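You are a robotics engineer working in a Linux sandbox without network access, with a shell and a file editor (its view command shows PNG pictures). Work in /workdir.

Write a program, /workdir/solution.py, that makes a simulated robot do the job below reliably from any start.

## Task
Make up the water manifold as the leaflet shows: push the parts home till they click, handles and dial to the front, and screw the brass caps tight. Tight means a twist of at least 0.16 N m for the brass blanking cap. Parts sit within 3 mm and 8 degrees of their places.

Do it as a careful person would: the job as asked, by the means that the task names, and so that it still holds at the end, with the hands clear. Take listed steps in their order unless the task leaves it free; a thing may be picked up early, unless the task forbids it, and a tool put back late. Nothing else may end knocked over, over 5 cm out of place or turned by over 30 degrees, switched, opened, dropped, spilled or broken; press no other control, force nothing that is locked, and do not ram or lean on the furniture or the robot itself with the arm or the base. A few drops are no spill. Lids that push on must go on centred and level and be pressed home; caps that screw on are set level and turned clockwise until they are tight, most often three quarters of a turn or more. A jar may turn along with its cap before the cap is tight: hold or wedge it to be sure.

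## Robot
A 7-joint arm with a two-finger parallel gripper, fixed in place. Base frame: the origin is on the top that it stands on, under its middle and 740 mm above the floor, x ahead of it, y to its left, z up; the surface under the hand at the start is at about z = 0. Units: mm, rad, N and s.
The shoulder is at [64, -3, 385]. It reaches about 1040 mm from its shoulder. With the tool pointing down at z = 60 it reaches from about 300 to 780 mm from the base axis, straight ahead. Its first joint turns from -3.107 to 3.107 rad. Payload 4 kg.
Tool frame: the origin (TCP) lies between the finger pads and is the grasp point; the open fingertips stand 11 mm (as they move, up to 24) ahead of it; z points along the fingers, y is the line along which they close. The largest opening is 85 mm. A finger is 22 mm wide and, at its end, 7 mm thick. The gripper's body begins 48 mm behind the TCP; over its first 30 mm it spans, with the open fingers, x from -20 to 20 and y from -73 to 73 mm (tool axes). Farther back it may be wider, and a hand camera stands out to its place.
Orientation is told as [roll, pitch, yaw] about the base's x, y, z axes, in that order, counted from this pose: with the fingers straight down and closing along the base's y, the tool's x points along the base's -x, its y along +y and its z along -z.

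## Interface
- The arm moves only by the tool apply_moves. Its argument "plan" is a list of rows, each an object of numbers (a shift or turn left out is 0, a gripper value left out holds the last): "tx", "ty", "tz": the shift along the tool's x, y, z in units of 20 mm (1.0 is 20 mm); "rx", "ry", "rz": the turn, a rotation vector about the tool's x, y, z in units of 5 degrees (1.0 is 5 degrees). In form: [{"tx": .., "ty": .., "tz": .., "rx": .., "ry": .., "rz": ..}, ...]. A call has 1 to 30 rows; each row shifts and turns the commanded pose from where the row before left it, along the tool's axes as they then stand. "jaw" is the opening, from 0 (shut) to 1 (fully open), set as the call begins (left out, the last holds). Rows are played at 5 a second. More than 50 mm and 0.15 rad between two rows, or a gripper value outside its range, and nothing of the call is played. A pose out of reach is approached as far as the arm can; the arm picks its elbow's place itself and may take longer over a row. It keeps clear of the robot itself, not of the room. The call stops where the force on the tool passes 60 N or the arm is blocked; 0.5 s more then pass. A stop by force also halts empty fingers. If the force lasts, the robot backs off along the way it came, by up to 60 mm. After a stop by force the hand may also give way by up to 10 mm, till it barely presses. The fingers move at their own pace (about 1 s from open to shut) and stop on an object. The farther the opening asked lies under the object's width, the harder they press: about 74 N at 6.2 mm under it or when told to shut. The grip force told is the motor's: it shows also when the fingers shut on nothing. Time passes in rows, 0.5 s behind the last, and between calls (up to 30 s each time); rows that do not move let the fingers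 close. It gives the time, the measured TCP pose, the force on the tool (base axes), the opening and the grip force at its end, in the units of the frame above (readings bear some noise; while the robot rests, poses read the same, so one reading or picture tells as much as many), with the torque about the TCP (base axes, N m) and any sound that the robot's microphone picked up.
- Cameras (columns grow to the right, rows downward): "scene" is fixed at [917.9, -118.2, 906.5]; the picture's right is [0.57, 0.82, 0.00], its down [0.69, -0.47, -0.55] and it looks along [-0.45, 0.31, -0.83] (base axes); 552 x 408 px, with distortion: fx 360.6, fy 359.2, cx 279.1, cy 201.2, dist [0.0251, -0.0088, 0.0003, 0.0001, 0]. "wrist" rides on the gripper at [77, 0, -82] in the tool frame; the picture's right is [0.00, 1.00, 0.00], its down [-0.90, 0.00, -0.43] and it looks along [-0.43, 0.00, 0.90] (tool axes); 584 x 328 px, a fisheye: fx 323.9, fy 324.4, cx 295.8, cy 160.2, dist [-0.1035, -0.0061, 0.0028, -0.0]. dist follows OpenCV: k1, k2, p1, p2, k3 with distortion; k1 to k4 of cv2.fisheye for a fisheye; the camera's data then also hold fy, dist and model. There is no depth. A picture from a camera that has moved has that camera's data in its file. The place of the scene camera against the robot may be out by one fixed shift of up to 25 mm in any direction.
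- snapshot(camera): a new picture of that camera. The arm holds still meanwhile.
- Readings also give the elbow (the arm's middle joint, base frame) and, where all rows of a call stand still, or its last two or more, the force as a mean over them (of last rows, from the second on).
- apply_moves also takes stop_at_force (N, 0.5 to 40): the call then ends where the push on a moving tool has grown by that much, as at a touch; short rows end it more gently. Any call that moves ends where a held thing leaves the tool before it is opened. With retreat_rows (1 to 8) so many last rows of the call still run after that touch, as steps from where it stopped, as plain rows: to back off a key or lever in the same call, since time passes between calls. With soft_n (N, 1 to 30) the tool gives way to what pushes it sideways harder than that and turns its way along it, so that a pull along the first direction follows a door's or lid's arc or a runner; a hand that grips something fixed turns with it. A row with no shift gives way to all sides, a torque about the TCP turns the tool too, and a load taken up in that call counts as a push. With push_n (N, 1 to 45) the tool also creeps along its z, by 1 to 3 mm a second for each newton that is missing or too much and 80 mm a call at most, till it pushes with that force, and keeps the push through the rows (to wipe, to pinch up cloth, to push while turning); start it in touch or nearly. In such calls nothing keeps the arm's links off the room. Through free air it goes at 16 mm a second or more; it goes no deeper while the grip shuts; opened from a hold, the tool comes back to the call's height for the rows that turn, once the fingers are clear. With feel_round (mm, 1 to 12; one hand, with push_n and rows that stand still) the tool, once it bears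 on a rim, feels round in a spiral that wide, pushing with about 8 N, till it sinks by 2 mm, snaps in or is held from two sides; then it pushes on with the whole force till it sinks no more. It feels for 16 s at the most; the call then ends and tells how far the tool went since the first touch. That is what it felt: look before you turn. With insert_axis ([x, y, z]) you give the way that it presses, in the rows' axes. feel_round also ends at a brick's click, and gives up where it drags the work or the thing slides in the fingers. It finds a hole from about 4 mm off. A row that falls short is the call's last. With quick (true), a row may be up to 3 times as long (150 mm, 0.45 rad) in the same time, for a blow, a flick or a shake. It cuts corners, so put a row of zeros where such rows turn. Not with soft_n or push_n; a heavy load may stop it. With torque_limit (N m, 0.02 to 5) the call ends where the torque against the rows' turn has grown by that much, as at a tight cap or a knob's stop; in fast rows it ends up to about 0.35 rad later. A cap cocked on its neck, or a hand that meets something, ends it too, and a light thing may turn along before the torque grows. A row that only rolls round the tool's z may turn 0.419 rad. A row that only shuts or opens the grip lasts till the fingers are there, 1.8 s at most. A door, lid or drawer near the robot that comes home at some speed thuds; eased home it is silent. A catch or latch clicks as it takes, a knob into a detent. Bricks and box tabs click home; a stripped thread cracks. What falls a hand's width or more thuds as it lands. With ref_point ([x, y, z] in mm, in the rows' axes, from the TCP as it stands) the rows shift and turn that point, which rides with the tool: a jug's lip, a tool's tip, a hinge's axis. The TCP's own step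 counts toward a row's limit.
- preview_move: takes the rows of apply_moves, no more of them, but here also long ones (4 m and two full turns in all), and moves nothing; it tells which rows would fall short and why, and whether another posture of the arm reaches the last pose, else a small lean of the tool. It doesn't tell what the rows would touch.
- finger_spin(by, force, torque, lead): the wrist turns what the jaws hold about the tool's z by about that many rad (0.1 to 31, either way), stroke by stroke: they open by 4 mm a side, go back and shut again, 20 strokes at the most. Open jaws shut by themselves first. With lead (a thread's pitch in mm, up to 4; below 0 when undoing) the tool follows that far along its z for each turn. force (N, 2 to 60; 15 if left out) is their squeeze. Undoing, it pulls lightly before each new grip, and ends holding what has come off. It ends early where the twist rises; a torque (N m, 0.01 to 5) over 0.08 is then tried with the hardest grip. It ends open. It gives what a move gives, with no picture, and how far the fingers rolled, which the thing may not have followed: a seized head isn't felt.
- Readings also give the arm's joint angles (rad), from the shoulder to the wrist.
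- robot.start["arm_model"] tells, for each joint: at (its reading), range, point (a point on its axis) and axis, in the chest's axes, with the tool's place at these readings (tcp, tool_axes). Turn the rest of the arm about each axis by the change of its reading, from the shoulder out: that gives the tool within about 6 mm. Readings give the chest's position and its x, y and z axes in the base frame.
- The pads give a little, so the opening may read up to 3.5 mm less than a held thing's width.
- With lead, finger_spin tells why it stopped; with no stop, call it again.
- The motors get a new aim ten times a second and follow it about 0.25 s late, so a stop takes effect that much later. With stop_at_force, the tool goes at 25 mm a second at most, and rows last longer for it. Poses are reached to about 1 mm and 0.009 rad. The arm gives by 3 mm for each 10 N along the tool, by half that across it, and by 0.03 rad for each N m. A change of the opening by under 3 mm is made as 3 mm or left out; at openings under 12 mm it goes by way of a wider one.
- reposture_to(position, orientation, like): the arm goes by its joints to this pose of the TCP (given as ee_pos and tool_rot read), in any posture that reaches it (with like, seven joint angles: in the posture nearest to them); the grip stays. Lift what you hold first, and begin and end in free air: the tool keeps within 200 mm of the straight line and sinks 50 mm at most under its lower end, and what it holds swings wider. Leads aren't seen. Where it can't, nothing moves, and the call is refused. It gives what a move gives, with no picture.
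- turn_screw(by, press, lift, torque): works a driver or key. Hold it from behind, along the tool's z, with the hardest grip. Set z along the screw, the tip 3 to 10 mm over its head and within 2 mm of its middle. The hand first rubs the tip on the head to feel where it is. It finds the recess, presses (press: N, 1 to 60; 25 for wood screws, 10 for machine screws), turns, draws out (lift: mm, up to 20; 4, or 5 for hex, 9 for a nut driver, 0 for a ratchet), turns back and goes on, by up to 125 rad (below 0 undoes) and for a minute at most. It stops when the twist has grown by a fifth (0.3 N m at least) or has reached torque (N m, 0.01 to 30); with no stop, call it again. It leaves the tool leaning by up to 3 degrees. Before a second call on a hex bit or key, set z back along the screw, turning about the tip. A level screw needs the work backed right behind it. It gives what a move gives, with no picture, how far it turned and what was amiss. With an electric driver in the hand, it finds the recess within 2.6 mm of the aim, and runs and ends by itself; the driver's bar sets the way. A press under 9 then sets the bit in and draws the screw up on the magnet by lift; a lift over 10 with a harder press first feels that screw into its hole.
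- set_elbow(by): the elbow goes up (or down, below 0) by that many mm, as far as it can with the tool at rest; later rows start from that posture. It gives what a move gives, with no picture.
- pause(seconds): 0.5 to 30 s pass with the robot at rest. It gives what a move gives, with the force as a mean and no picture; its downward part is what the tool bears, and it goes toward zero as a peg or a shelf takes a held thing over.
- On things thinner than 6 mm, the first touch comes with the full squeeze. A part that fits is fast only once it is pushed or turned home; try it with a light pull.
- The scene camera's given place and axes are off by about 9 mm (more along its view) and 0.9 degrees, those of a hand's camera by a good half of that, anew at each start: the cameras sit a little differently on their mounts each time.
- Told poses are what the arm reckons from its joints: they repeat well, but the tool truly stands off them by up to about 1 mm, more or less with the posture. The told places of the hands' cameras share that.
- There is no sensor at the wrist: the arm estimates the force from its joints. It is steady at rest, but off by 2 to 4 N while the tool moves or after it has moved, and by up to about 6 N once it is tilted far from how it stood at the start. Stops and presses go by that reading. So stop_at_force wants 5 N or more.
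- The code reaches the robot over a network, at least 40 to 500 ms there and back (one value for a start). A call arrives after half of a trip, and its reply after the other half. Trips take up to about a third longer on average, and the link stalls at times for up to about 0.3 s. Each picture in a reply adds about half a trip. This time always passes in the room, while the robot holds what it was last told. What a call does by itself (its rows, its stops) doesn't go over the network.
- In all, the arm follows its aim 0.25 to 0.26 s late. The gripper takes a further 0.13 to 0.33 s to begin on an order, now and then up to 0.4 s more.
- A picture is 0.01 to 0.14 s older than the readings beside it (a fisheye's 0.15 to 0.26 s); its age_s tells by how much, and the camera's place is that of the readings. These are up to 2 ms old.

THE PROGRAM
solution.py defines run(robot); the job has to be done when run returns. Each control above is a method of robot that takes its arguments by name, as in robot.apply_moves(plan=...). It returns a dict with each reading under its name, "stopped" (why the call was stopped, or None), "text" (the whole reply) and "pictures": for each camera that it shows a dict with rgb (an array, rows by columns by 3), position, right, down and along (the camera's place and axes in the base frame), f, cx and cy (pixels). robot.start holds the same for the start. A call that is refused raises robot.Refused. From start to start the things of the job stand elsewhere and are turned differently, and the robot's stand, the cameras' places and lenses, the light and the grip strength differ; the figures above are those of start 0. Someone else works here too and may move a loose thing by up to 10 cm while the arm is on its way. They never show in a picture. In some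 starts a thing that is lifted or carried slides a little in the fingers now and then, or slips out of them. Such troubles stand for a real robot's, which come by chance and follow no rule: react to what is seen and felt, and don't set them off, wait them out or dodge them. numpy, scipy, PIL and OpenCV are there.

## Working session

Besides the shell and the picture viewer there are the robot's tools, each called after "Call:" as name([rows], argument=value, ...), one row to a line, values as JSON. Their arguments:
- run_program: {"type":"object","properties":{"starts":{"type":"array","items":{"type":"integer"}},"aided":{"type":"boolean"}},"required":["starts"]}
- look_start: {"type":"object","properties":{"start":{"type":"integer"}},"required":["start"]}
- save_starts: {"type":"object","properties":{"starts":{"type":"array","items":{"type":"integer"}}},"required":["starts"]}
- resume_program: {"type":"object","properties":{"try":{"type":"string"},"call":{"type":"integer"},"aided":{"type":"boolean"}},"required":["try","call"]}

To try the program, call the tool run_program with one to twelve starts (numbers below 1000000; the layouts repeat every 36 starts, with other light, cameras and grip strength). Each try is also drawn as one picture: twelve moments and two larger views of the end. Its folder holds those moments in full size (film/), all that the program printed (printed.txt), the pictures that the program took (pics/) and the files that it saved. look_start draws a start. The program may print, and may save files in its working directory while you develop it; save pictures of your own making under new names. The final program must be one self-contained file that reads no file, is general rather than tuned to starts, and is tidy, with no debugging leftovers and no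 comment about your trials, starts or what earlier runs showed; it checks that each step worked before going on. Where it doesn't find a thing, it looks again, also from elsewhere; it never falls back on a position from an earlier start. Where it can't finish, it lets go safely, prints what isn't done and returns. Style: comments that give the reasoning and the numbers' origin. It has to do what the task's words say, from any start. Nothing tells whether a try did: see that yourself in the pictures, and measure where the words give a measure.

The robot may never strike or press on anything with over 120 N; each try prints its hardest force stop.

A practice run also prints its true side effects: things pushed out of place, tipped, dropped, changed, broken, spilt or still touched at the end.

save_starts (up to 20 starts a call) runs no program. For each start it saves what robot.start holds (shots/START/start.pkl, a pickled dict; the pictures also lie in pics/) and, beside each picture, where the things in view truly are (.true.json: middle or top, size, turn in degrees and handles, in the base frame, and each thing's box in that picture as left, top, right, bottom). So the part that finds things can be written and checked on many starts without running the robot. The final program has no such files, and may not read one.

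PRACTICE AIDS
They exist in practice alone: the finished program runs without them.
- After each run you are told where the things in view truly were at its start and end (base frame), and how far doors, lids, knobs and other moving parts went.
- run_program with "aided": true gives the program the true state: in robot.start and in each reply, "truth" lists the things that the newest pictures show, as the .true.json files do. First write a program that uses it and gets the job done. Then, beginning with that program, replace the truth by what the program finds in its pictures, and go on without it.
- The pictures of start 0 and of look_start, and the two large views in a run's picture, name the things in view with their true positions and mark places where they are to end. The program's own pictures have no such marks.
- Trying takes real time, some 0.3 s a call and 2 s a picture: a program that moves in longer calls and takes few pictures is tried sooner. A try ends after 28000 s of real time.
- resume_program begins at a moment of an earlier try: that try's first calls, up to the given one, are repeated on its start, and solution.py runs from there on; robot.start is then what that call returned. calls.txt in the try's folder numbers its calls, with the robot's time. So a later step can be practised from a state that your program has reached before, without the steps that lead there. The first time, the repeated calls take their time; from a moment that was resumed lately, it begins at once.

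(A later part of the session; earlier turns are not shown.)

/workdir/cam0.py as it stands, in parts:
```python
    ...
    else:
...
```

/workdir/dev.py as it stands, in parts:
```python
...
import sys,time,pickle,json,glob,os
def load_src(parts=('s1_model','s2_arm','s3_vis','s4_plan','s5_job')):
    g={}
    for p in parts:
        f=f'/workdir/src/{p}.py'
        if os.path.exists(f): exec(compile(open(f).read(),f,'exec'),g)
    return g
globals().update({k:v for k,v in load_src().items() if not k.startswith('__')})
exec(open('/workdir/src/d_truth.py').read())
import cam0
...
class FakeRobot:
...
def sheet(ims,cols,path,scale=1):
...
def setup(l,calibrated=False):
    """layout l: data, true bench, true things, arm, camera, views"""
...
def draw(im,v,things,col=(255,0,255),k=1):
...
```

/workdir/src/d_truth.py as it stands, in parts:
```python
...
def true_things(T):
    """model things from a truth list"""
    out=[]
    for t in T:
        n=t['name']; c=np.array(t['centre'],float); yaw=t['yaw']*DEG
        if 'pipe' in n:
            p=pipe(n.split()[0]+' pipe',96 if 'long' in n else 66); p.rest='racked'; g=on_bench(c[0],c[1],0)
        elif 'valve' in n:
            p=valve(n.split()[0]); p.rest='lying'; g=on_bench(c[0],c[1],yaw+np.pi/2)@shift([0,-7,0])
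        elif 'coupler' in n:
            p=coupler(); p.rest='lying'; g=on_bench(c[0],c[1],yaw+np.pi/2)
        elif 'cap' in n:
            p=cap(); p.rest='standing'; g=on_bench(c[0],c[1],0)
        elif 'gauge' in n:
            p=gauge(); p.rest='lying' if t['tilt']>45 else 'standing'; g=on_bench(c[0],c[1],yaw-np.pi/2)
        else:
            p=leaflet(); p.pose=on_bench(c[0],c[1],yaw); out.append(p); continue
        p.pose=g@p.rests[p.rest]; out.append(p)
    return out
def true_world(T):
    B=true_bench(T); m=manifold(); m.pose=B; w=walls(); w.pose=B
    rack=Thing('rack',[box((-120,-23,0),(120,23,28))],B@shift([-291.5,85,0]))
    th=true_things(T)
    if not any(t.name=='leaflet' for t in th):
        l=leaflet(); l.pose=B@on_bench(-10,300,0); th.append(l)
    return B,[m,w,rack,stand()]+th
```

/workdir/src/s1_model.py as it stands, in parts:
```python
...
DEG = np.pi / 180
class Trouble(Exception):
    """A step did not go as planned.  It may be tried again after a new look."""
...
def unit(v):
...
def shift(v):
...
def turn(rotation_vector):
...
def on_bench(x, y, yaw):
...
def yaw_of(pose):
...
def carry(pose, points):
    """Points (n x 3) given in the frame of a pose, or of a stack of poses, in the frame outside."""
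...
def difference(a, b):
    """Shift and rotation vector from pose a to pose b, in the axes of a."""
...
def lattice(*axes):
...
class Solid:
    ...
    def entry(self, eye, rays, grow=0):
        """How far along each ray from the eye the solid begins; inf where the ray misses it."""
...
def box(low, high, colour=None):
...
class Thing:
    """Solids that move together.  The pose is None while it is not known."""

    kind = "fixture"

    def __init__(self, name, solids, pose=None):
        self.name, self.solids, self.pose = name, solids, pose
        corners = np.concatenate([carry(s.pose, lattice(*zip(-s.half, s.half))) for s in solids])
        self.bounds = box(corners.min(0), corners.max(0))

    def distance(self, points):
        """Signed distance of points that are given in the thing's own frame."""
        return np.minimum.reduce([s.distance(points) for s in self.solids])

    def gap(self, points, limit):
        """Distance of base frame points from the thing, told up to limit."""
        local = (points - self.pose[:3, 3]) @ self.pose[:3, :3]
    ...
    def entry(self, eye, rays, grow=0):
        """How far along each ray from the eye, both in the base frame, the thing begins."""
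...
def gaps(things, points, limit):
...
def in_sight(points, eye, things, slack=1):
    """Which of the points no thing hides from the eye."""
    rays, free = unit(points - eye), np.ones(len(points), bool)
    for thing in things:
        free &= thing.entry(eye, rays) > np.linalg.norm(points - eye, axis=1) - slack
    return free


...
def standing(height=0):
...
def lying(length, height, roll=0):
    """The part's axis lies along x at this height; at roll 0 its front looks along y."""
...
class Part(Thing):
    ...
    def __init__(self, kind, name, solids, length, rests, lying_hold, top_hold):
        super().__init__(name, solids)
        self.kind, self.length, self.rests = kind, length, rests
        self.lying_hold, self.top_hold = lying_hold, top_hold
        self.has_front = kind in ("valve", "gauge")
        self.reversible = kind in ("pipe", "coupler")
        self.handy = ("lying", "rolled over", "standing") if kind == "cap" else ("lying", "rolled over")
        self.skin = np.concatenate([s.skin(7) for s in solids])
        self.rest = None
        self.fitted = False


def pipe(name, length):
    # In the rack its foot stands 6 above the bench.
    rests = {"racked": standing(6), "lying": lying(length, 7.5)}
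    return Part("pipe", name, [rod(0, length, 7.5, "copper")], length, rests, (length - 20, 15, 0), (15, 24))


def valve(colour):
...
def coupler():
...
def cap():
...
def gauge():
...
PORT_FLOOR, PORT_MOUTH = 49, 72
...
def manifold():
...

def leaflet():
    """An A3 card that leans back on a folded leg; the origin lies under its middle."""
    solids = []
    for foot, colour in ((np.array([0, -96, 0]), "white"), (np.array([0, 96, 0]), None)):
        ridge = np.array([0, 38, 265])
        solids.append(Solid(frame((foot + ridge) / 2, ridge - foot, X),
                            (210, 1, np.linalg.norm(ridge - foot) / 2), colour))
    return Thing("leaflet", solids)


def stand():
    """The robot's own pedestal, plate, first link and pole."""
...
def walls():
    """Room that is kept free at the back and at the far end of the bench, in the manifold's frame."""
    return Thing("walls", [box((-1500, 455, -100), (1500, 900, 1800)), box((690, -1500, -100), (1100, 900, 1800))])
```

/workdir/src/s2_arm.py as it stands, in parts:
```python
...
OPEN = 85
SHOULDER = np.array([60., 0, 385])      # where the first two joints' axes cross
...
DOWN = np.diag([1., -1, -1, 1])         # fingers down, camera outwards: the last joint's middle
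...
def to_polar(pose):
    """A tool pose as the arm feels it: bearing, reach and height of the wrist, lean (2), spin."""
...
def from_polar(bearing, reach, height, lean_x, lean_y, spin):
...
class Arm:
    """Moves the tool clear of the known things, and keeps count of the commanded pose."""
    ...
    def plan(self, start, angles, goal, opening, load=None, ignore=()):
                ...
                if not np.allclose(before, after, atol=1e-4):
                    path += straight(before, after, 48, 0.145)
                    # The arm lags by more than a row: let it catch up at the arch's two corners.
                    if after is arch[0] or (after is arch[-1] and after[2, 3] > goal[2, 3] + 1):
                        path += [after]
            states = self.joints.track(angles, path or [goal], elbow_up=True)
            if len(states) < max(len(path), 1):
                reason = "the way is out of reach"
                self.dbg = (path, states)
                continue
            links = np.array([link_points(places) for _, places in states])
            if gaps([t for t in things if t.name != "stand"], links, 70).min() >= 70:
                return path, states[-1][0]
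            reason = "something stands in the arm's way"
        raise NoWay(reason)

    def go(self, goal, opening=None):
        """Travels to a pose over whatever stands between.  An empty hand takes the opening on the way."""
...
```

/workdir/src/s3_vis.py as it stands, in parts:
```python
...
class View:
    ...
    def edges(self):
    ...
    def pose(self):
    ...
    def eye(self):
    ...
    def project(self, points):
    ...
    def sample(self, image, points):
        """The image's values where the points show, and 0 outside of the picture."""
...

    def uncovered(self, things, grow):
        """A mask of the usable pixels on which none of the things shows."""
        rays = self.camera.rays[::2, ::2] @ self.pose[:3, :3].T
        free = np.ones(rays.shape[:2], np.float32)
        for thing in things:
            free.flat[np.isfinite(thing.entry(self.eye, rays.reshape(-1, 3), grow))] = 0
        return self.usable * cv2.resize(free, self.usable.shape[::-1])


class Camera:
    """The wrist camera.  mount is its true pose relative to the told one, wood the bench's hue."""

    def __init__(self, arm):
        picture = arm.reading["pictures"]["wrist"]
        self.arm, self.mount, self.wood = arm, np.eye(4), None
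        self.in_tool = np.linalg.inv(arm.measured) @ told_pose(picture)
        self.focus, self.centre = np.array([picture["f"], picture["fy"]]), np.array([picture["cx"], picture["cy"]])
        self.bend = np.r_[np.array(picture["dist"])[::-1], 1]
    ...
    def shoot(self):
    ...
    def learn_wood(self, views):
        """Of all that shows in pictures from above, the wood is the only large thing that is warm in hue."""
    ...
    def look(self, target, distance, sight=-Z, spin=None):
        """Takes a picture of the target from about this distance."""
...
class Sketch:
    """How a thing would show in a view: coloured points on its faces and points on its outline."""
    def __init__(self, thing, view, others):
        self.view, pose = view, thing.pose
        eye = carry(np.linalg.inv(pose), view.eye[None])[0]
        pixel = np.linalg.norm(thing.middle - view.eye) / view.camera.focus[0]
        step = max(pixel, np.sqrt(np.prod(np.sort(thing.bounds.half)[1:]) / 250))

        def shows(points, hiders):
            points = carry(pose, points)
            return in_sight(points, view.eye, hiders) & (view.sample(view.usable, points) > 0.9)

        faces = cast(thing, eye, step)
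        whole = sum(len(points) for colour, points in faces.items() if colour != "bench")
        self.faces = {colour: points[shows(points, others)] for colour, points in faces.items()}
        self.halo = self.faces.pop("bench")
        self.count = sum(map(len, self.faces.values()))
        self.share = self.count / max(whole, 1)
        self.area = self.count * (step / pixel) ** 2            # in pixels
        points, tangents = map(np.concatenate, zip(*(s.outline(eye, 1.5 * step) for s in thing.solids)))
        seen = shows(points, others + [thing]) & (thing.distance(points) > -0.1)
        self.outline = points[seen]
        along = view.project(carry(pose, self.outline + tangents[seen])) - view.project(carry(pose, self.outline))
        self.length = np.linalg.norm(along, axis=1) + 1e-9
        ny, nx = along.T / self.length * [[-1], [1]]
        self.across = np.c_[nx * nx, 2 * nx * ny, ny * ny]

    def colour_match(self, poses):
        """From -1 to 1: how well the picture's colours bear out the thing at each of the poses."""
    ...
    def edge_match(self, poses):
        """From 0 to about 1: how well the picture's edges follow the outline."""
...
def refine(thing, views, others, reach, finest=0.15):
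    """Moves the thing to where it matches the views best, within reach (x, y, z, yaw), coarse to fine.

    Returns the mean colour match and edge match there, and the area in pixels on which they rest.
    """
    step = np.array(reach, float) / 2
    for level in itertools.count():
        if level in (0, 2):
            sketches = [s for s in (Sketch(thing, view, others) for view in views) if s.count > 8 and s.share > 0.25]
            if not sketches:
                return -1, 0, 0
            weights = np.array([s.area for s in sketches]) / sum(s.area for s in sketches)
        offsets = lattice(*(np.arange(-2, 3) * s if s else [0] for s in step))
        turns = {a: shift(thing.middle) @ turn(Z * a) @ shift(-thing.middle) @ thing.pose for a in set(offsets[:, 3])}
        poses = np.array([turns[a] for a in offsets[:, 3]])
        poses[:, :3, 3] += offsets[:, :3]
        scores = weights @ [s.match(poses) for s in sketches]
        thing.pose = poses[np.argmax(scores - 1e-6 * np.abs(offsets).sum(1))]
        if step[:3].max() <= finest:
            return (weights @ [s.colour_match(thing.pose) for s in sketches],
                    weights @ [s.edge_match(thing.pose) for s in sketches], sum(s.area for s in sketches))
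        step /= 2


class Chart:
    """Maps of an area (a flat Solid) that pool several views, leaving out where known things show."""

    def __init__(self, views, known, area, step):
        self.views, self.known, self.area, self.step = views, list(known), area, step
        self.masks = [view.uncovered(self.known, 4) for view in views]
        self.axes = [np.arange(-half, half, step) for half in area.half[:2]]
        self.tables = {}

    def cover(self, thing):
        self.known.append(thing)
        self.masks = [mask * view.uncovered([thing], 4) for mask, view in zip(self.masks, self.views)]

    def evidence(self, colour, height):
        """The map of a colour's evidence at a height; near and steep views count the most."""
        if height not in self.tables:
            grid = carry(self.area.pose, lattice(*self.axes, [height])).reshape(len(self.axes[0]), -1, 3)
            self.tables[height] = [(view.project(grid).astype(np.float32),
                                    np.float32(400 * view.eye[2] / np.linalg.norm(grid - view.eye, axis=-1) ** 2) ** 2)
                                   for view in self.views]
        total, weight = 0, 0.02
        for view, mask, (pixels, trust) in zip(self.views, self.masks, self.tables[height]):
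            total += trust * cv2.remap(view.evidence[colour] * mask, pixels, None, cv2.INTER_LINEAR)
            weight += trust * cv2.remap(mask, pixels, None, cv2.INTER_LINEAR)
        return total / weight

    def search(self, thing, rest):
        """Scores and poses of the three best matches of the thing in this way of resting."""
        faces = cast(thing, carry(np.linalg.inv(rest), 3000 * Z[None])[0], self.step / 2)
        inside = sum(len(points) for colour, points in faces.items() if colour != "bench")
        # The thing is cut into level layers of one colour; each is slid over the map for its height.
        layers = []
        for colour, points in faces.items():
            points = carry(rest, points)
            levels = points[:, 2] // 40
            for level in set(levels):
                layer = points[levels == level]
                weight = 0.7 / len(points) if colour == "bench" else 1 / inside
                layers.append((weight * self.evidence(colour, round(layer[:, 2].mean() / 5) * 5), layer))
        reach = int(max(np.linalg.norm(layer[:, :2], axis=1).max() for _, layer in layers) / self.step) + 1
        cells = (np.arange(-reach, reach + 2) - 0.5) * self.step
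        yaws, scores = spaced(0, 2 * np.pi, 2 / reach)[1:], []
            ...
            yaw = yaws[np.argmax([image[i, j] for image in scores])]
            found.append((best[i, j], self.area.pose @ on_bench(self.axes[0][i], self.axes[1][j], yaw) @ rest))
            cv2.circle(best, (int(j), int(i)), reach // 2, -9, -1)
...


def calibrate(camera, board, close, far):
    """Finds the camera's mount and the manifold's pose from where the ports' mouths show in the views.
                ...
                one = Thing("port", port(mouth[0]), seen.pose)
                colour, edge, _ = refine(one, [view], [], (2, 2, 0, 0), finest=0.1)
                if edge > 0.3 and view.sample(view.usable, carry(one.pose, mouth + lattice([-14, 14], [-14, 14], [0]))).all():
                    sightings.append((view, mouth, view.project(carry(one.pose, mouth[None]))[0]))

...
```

```bash
cd /workdir
python - <<'EOF'
s=open('src/s1_model.py').read()
s=s.replace('''    """Solids that move together.  The pose is None while it is not known."""

    kind = "fixture"

    def __init__(self, name, solids, pose=None):
        self.name, self.solids, self.pose = name, solids, pose
''','''    """Solids that move together.  The pose is None while it is not known.

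    A thing of the kind "room" is only space that the hand keeps out of; it hides nothing.
    """

    def __init__(self, name, solids, pose=None, kind="fixture"):
        self.name, self.solids, self.pose, self.kind = name, solids, pose, kind
''')
s=s.replace('''    for thing in things:
        free &= thing.entry(eye, rays) > np.linalg.norm(points - eye, axis=1) - slack
''','''    for thing in things:
        if thing.kind != "room":
            free &= thing.entry(eye, rays) > np.linalg.norm(points - eye, axis=1) - slack
''')
s=s.replace('''        super().__init__(name, solids)
        self.kind, self.length, self.rests = kind, length, rests
''','''        super().__init__(name, solids, kind=kind)
        self.length, self.rests = length, rests
''')
s=s.replace('''        self.rest = None
        self.fitted = False
''','''        self.seat = None            # its pose on the manifold, with its front to the front
        self.seated = False         # it has been put there, if only loosely
''')
s=s.replace('''    # In the rack its foot stands 6 above the bench.
    rests = {"racked": standing(6), "lying": lying(length, 7.5)}
''','''    rests = {"lying": lying(length, 7.5)}
''')
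s=s.replace('''def leaflet():''','''# The pipes' rack is screwed down beside the board; a pipe's foot stands 6 above the bench in it.
RACK_HOLES = [(-291.5 + 48 * i, 85, 6) for i in range(-2, 3)]
BENCH = ((-590, -310, 0), (560, 400, 0))        # the bench's top without a rim of 25


def rack():
    return Thing("rack", [box((-411.5, 62, 0), (-171.5, 108, 28))])


def leaflet():''')
s=s.replace('''    return Thing("walls", [box((-1500, 455, -100), (1500, 900, 1800)), box((690, -1500, -100), (1100, 900, 1800))])
''','''    solids = [box((-1500, 455, -100), (1500, 900, 1800)), box((690, -1500, -100), (1100, 900, 1800))]
    return Thing("walls", solids, kind="room")


def floor_space(height):
    """All room up to a height, for the time in which a thing that may be so high has not been found."""
    return Thing("floor space", [box((-1500, -1500, -100), (1500, 1500, height))], np.eye(4), "room")
''')
open('src/s1_model.py','w').write(s)
s=open('src/s2_arm.py').read()
s=s.replace("                self.dbg = (path, states)\n","")
open('src/s2_arm.py','w').write(s)
s=open('src/s3_vis.py').read()
s=s.replace('''    """Maps of an area (a flat Solid) that pool several views, leaving out where known things show."""

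    def __init__(self, views, known, area, step):
        self.views, self.known, self.area, self.step = views, list(known), area, step
        self.masks = [view.uncovered(self.known, 4) for view in views]
        self.axes = [np.arange(-half, half, step) for half in area.half[:2]]
        self.tables = {}

    def cover(self, thing):
        self.known.append(thing)
        self.masks = [mask * view.uncovered([thing], 4) for mask, view in zip(self.masks, self.views)]
''','''    """Maps that pool several views, leaving out where known things show.

    They cover a level rectangle, given by two corners in the frame of a pose, with cells step apart.
    """

    def __init__(self, views, known, pose, corners, step):
        self.views, self.pose, self.step = views, pose, step
        self.axes = [np.arange(corners[0][i], corners[1][i], step) for i in (0, 1)]
        self.masks, self.tables = [view.usable for view in views], {}
        for thing in known:
            self.cover(thing)

    def cover(self, thing):
        # A large thing's outline is known less well.
        grow = 3 + thing.bounds.half[2] / 20
        self.masks = [mask * view.uncovered(thing, grow) for mask, view in zip(self.masks, self.views)]
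''')
s=s.replace("carry(self.area.pose, lattice(*self.axes","carry(self.pose, lattice(*self.axes").replace("self.area.pose @ on_bench","self.pose @ on_bench")
a=s.index("    def uncovered("); b=s.index("class Camera:")
s=s[:a]+'''    def uncovered(self, thing, grow):
        """A mask of the pixels on which the thing does not show."""
        rays = self.camera.rays[::2, ::2] @ self.pose[:3, :3].T
        free = np.isinf(thing.entry(self.eye, rays.reshape(-1, 3), grow))
        return cv2.resize(np.float32(free).reshape(rays.shape[:2]), self.usable.shape[::-1])

    def shows(self, points, hiders, rim=0):
        """Which points lie in the usable part of the picture, rim pixels from its edge, and are not hidden."""
        usable = cv2.erode(self.usable, np.ones((2 * rim + 1,) * 2, np.uint8), borderValue=0)
        return (self.sample(usable, points) > 0.9) & in_sight(points, self.eye, hiders)


'''+s[b:]
s=s.replace('''        def shows(points, hiders):
            points = carry(pose, points)
            return in_sight(points, view.eye, hiders) & (view.sample(view.usable, points) > 0.9)

''','')
s=s.replace("points[shows(points, others)]","points[view.shows(carry(pose, points), others)]").replace("seen = shows(points, others + [thing])","seen = view.shows(carry(pose, points), others + [thing])")
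s=s.replace("if edge > 0.3 and view.sample(view.usable, carry(one.pose, mouth + lattice([-14, 14], [-14, 14], [0]))).all():","if edge > 0.3 and view.shows(carry(one.pose, mouth[None]), [], rim=15)[0]:").replace("colour, edge, _ = refine(one,","_, edge = refine(one,")
s=s.replace('''    Returns the mean colour match and edge match there, and the area in pixels on which they rest.
''','''    Returns the colour match and the edge match there; a view counts by the area that it shows.
''').replace("return -1, 0, 0","return -1, 0").replace('''weights @ [s.edge_match(thing.pose) for s in sketches], sum(s.area for s in sketches))''','''weights @ [s.edge_match(thing.pose) for s in sketches])''')
open('src/s3_vis.py','w').write(s)
EOF
cat > src/s3b_scene.py <<'EOF'


# ---------------------------------------------------------------------------- finding things

# Least matches with which a thing counts as seen.  Things that are really there score about twice
# as much; paint spots, shadows and the bench's edge may match in colour, but not in their edges.
LEAST_SCORE, LEAST_COLOUR, LEAST_EDGE = 0.7, 0.3, 0.36
CLOSE = 220             # distance for a close look, at which a pixel is 0.7 mm


class Scene:
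    """Where the things are, as far as the pictures have shown."""

    def __init__(self, robot, parts):
        self.parts = parts
        self.manifold, self.rack, self.walls, self.leaflet = manifold(), rack(), walls(), leaflet()
        self.fixtures = [stand(), self.manifold, self.rack, self.leaflet]
        self.arm = Arm(robot, self.obstacles)
        self.camera = Camera(self.arm)

    def known(self, but=None):
        return [t for t in self.fixtures + self.parts if t.pose is not None and t is not but]

    def missing(self):
        return [part for part in self.parts if part.pose is None]

    def obstacles(self):
        if self.leaflet.pose is None:
            return self.known() + [floor_space(290)] + [self.walls] * (self.walls.pose is not None)
        return self.known() + [self.walls] + [floor_space(100)] * bool(self.missing() and self.arm.load is None)

    def on_manifold(self, point):
        return carry(self.manifold.pose, np.array([point], float))[0]

    def proposals(self, thing, chart):
        """Poses that the chart suggests for a thing, with a bias for the way of resting that is likeliest."""
        rests = list(thing.rests.values()) if isinstance(thing, Part) else [np.eye(4)]
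        found = [(score, 0.08 * (rest is rests[0]), pose) for rest in rests for score, pose in chart.search(thing, rest)]
        found.sort(key=lambda item: -item[0])
        found = [item[1:] for item in found[:4] if item[0] > max(LEAST_SCORE, found[0][0] - 0.3)]
        if thing.kind == "pipe":
            # From above a standing pipe is too small for the chart, but it can only stand in a hole.
            holes = carry(self.manifold.pose, np.array(RACK_HOLES))
            found += [(0, shift(hole)) for hole in holes if chart.covers(hole)]
        return found

    def identify(self, thing, chart):
        """Gives the thing the pose that the chart's views bear out best, or None.  Tells whether it has one."""
        results, others = [], self.known(but=thing)
        for bias, thing.pose in self.proposals(thing, chart):
            if thing.kind in ("valve", "coupler", "cap", "gauge", "pipe") and self.manifold.solids[-1].distance(
                    carry(np.linalg.inv(self.manifold.pose), thing.middle[None]) * [1, 1, 0] + 6 * Z) < 0:
                thing.pose = shift(12 * Z) @ thing.pose
            views = [view for view in chart.views if view.shows(thing.middle[None], others)[0]] or chart.views
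            views = sorted(views, key=lambda view: np.linalg.norm(view.eye - thing.middle))[:3]
            reach = 2 * chart.step
            colour, edge = refine(thing, views, others, (reach, reach, 0, 0.15), finest=reach / 20)
            taken = gaps([t for t in others if isinstance(t, Part)], thing.middle[None], 5)[0] < 3
            if colour > LEAST_COLOUR and edge > LEAST_EDGE and not taken:
                results.append((colour + edge + bias, thing.pose))
        thing.pose = max(results, key=lambda result: result[0])[1] if results else None
        return thing.pose is not None

    def survey(self):
        """Finds everything, from high above at first, and calibrates the camera on the way."""
        views = self.find_manifold()
        self.find_leaflet(views)
        for _ in range(2):
            close = []
            for spin in (0, -1.7, 1.7):
                upright = from_polar(to_polar(self.manifold.pose @ DOWN)[0], 400, 0, 0, 0, spin)
                close.append(self.camera.look(self.on_manifold(PORT_MOUTH * Z), 240, (upright @ self.camera.in_tool)[:3, 2], spin))
            if calibrate(self.camera, self.manifold, close, views) < 0.7:
                break
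        else:
            raise Trouble("the ports do not show where they should, so the camera is not calibrated")
        self.rack.pose = self.walls.pose = self.manifold.pose
        refine(self.leaflet, views + close, self.known(but=self.leaflet), (24, 24, 0, 0.08), finest=1)
        self.find_parts(views + close)

    def find_manifold(self):
        views = []
        for bearing in (0, 0.9, -0.9):
            # Upright, the camera looks back at the near half of the bench; leaning, at the far half.
            for reach, lean in ((400, 0), (330, -28 * DEG)):
                self.arm.go(from_polar(bearing, reach, 420, 0, lean, 0), OPEN)
                views.append(self.camera.shoot())
            self.camera.learn_wood(views)
            if self.identify(self.manifold, Chart(views, self.known(), np.eye(4), ((-100, -750), (950, 750)), 8)):
                break
        else:
            raise Trouble("the manifold is not to be seen")
        # Only the small blue inlet tells its two ends apart, which wants a nearer look.
        views.append(self.camera.look(self.on_manifold(PORT_MOUTH * Z), 400))
        results = []
        for self.manifold.pose in (self.manifold.pose, self.manifold.pose @ turn(Z * np.pi)):
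            results.append((refine(self.manifold, views, [], (16, 16, 0, 0.05), finest=1)[0], self.manifold.pose))
        self.manifold.pose = self.rack.pose = self.walls.pose = max(results, key=lambda result: result[0])[1]
        return views

    def find_leaflet(self, views):
        """The leaflet stands behind the manifold.  It is the only tall thing, and it is easily pushed over."""
        for x in (0, -250, 250):
            try:
                views.append(self.camera.look(self.on_manifold((x, 230, 90)), 520))
            except NoWay:
                continue
            if self.identify(self.leaflet, Chart(views, self.known(), self.manifold.pose, ((-600, -100), (600, 600)), 12)):
                return
        raise Trouble("the leaflet is not to be seen")

    def find_parts(self, views, near=None):
        """Takes pictures of the bench, beginning near a point, until no part is missing."""
        near = self.manifold.middle if near is None else near
        self.spot_parts(views)
        for distance in (480, 300):
            cells = carry(self.manifold.pose, lattice(*(np.arange(a, b, 30) for a, b in list(zip(*BENCH))[:2]), [14]))
            behind_card = ~in_sight(cells, self.leaflet.middle + 900 * Z, [self.leaflet])
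            cells = cells[(gaps(self.known(), cells, 9) > 8) & ~behind_card]
            while self.missing():
                for view in views:
                    range_, drop = np.linalg.norm(cells - view.eye, axis=1), view.eye[2] - 14
                    seen = view.shows(cells, self.known(), rim=20) & (range_ < 1.4 * distance) & (range_ < 1.4 * drop)
                    cells = cells[~seen]
                if not len(cells):
                    break
                around = np.linalg.norm(cells[:, None] - cells, axis=-1) < distance / 3
                best = np.argmax(around.sum(1) ** 0.5 - np.linalg.norm(cells - near, axis=1) / 40)
                target, cells = cells[around[best]].mean(0), cells[np.linalg.norm(cells - cells[best], axis=1) > 65]
                try:
                    views = [self.camera.look(target, distance)]
                except NoWay:
                    continue
                self.spot_parts(views)
        if self.missing():
            raise Trouble("not to be seen: " + ", ".join(part.name for part in self.missing()))

    def spot_parts(self, views):
        if not views:
            return
        chart = Chart(views, self.known(), self.manifold.pose, BENCH, 3.5)
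        # A part that would also fit a piece of another one is sought after that one.
        order = ("valve", "coupler", "gauge", "cap", "pipe")
        for part in sorted(self.missing(), key=lambda part: (order.index(part.kind), -part.length)):
            if self.identify(part, chart):
                chart.cover(part)

    def bears_out(self, part, view):
        """False where the view shows the part's place well, and the part is not there."""
        seen = Thing(part.name, part.solids, part.pose)
        others = self.known(but=part)
        if Sketch(seen, view, others).share < 0.6:
            return True
        return refine(seen, [view], others, (5, 5, 0, 0), finest=1.5)[0] > 0.1

    def inspect(self, part):
        """Measures a loose part from close above.  Parts that have left their places are found anew."""
        for _ in range(3):
            if self.missing():
                self.find_parts([], self.arm.pose[:3, 3])
            middle = part.middle
            view = self.camera.look(middle, CLOSE)
            for other in self.parts:
                if (other is not part and not other.seated and np.linalg.norm(other.middle - middle) < 170
                        and not self.bears_out(other, view)):
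                    other.pose = None
            self.identify(part, Chart([view], self.known(but=part), shift(middle * [1, 1, 0]), ((-90, -90), (90, 90)), 3))
            if not self.missing() and np.linalg.norm(part.middle - middle) < 40:
                return
            self.find_parts([view], middle)
        raise Trouble(f"a close look does not bear out the {part.name}")

    def measure_front(self, part):
        """How far a seated valve or gauge is turned from the front."""
        views = [self.camera.look(part.middle, CLOSE)]
        if part.kind == "gauge":
            # From above its two faces look alike, so it is also seen aslant, from the handier side.
            across = self.manifold.pose[:3, 1] * np.sign(self.manifold.pose[:3, 1] @ (part.middle - SHOULDER))
            views.append(self.camera.look(part.middle, CLOSE, unit(-Z - 0.8 * across)))
        seen, others = Thing(part.name, part.solids), self.known(but=part)
        results = []
        for angle in range(0, 360, 15):
            seen.pose = part.seat @ turn(Z * angle * DEG)
            sketches = [Sketch(seen, view, others) for view in views]
            results.append((sum(s.colour_match(seen.pose) + s.edge_match(seen.pose) for s in sketches), seen.pose))
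        seen.pose = max(results, key=lambda result: result[0])[1]
        colour, edge = refine(seen, views, others, (3, 3, 0, 0.2), finest=0.1)
        if colour < 0.1 or edge < LEAST_EDGE:
            raise Trouble(f"the {part.name} does not show on its seat")
        angle = difference(part.seat, seen.pose)[1][2]
        part.pose = part.seat @ turn(Z * angle)
        return angle
EOF
python - <<'EOF'
s=open('/workdir/src/s3_vis.py').read()
s=s.replace('''    def evidence(self, colour, height):
''','''    def covers(self, point):
        local = carry(np.linalg.inv(self.pose), point[None])[0]
        return all(axis[0] < local[i] < axis[-1] for i, axis in enumerate(self.axes))

    def evidence(self, colour, height):
''')
open('/workdir/src/s3_vis.py','w').write(s)
s=open('/workdir/dev.py').read()
s=s.replace("'s3_vis','s4_plan'","'s3_vis','s3b_scene','s4_plan'")
open('/workdir/dev.py','w').write(s)
s=open('/workdir/src/d_truth.py').read()
s=s.replace("p.rest='racked'; g=on_bench(c[0],c[1],0)","p.rest='racked'; p.pose=shift([c[0],c[1],6]); out.append(p); continue")
s=s.replace("    rack=Thing('rack',[box((-120,-23,0),(120,23,28))],B@shift([-291.5,85,0]))","    rk=rack(); rk.pose=B").replace("[m,w,rack,stand()]","[m,w,rk,stand()]")
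open('/workdir/src/d_truth.py','w').write(s)
EOF
cat > t24.py <<'EOF'
from dev import *
from multiprocessing import Pool
def kit(): return [pipe('long pipe',96),pipe('short pipe',66),pipe('long pipe',96),pipe('short pipe',66),valve('blue'),valve('red'),valve('green'),coupler(),cap(),cap(),cap(),gauge()]
def one(l):
    d,B,W,arm,cam,V=setup(l,True); out=[]
    t=time.time()
    V=[v for v in V if not v.label.startswith('hover')]
    sc=Scene(FakeRobot(arm.reading),kit()); sc.camera=cam
    ok=sc.identify(sc.manifold,Chart(V[:2],sc.known(),np.eye(4),((-100,-750),(950,750)),8))
    out.append('M%.0f'%np.linalg.norm(sc.manifold.pose[:3,3]-B[:3,3]) if ok else 'NO MANIFOLD')
    sc.manifold.pose=sc.rack.pose=sc.walls.pose=B
    tr=[t for t in W if t.name=='leaflet'][0]
    if sc.identify(sc.leaflet,Chart(V,sc.known(),B,((-600,-100),(600,600)),12)):
        e=np.linalg.inv(tr.pose)@sc.leaflet.pose; out.append('L %s %.0f'%(e[:2,3].round(),yaw_of(e)/DEG))
    else: out.append('NO LEAFLET'); sc.leaflet.pose=tr.pose
    sc.spot_parts(V)
    for p in sc.parts:
        if p.pose is None: out.append('NO '+p.name); continue
        tr=min([t for t in W if t.name==p.name],key=lambda t:np.linalg.norm(t.middle-p.middle))
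        e=np.linalg.norm(tr.middle-p.middle); a=np.linalg.norm(difference(tr.pose,p.pose)[1])/DEG if p.has_front else abs(tr.pose[2,2]-p.pose[2,2])*90
        if e>4 or a>6: out.append('%s off %.0f %.0f'%(p.name,e,a))
    return '%d %.0fs '%(l,time.time()-t)+'; '.join(out)
if __name__=='__main__':
    for r in Pool(2).imap(one,eval(sys.argv[1])): print(r,flush=True)
EOF
export OMP_NUM_THREADS=1 OPENBLAS_NUM_THREADS=1; time python t24.py "range(36)"
```

```text
0 27s M1; L [3. 4.] -1; short pipe off 48 0; NO long pipe
1 26s M1; L [-1. 18.] -0; NO cap
2 24s NO MANIFOLD; NO LEAFLET
3 23s M1; L [ 9. 17.] 0
4 22s M1; L [1. 5.] -1; short pipe off 49 0; NO long pipe; NO short pipe
5 23s NO MANIFOLD; NO LEAFLET
6 26s M1; L [ 3. 18.] 1; cap off 1 180
7 27s M0; L [1. 3.] -0; short pipe off 50 0; NO long pipe; NO short pipe
8 25s M1; L [ 5. 18.] -0
9 24s NO MANIFOLD; L [-522. -222.] -83
10 27s M1; NO LEAFLET
11 26s M1; L [1. 2.] -1; NO short pipe; NO long pipe; NO short pipe
12 26s M1; L [-1.  6.] -2
13 28s M2; L [-1.  3.] -0; NO short pipe; NO long pipe; NO short pipe
14 28s M1; L [ 2. 17.] -0; NO long pipe
15 28s M1; L [1. 2.] 0
16 30s M2; L [ 1. 19.] 0
17 28s M1; L [1. 1.] -0
18 25s M1; L [1. 3.] -0; NO short pipe; NO long pipe; NO short pipe
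19 26s M1; L [-29.  17.] -0; long pipe off 96 0; short pipe off 95 0
20 25s M1; L [ 2. 11.] 2; red valve off 172 103; NO green valve
21 24s M2; L [ 1. 18.] -1; NO gauge
22 26s NO MANIFOLD; NO LEAFLET
23 26s M1; L [ 0. 16.] -0
24 22s M1; L [1. 2.] 0; NO long pipe; NO short pipe
25 24s M1; L [-1. 17.] 0; blue valve off 2 13
26 24s NO MANIFOLD; NO LEAFLET; NO gauge
27 25s NO MANIFOLD; L [-2. -0.] -1; NO gauge
28 27s M1; L [-2. 17.] -0
29 25s M1; L [-4. 18.] 0
30 25s M2; L [ 2. 16.] 0
31 24s M1; L [-1. 17.] 0; red valve off 393 27; NO green valve
32 27s NO MANIFOLD; NO LEAFLET; NO gauge
33 26s NO MANIFOLD; L [99. 20.] 0
34 23s NO MANIFOLD; L [-17.  19.] -1
35 23s M0; L [-3. 20.] -0
real	7m44.454s
user	15m1.606s
sys	0m1.031s
```

```bash
cd /workdir && cat > t26.py <<'EOF'
from dev import *
def crop(p,v,txt,n=200,k=2):
    u=v.project(p.middle[None])[0]
    im=draw(cv2.resize(v.rgb,None,fx=k,fy=k),v,[p],k=k)
    im=cv2.getRectSubPix(im,(n,n),tuple(u*k)); cv2.putText(im,txt,(2,12),0,0.42,(255,255,0),1); return im
if __name__=='__main__':
  ims=[]
  for l,n in [(0,'long pipe'),(4,'long pipe'),(7,'long pipe'),(11,'short pipe'),(14,'long pipe'),(19,'long pipe'),(21,'gauge'),(26,'gauge'),(27,'gauge'),(32,'gauge'),(20,'red valve'),(31,'red valve'),(1,'cap')]:
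    d,B,W,arm,cam,V=setup(l,True); V=[v for v in V if not v.label.startswith('hover')]
    for p in [t for t in W if t.name==n][:3]:
        others=[t for t in W if t is not p]
        vs=sorted([v for v in V if v.shows(p.middle[None],others)[0]],key=lambda v:np.linalg.norm(v.eye-p.middle))[:3]
        r=refine(p,vs,others,(3,3,0,0.05),finest=.5) if vs else (0,0)
        print(l,n,len(vs),np.array(r),end=' | ')
        for v in vs[:2]:
            s=Sketch(p,v,others); ims.append(crop(p,v,'%d %.2f %.2f sh%.2f'%(l,s.colour_match(p.pose),s.edge_match(p.pose),s.share)))
  sheet(ims,9,'v/a.png')
  ims=[]
  for l in (1,8,33,5):
    d,B,W,arm,cam,V=setup(l,True); p=[t for t in W if t.name=='leaflet'][0]
    for v in sorted(V[:9],key=lambda v:-Sketch(p,v,[]).share)[:3]: ims.append(draw(v.rgb.copy(),v,[p],col=(255,0,0)))
  sheet(ims,3,'v/b.png')
EOF
python t26.py
```

```text
0 long pipe 2 [0.52 0.67] | 0 long pipe 2 [0.23 0.76] | 4 long pipe 1 [0.52 0.63] | 4 long pipe 2 [0.21 0.68] | 7 long pipe 1 [0.63 0.57] | 7 long pipe 2 [0.27 0.62] | 11 short pipe 2 [0.23 0.67] | 11 short pipe 1 [-0.37  0.73] | 14 long pipe 1 [0.02 0.58] | 14 long pipe 2 [0.57 0.66] | 19 long pipe 1 [0.28 0.49] | 19 long pipe 2 [0.53 0.74] | 21 gauge 3 [0.35 0.7 ] | 26 gauge 3 [0.12 0.78] | 27 gauge 3 [0.38 0.78] | 32 gauge 2 [0.25 0.72] | 20 red valve 3 [0.73 0.63] | 31 red valve 3 [0.72 0.5 ] | 1 cap 3 [0.7  0.57] | 1 cap 3 [0.73 0.69] | 1 cap 3 [0.59 0.66] | 
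```

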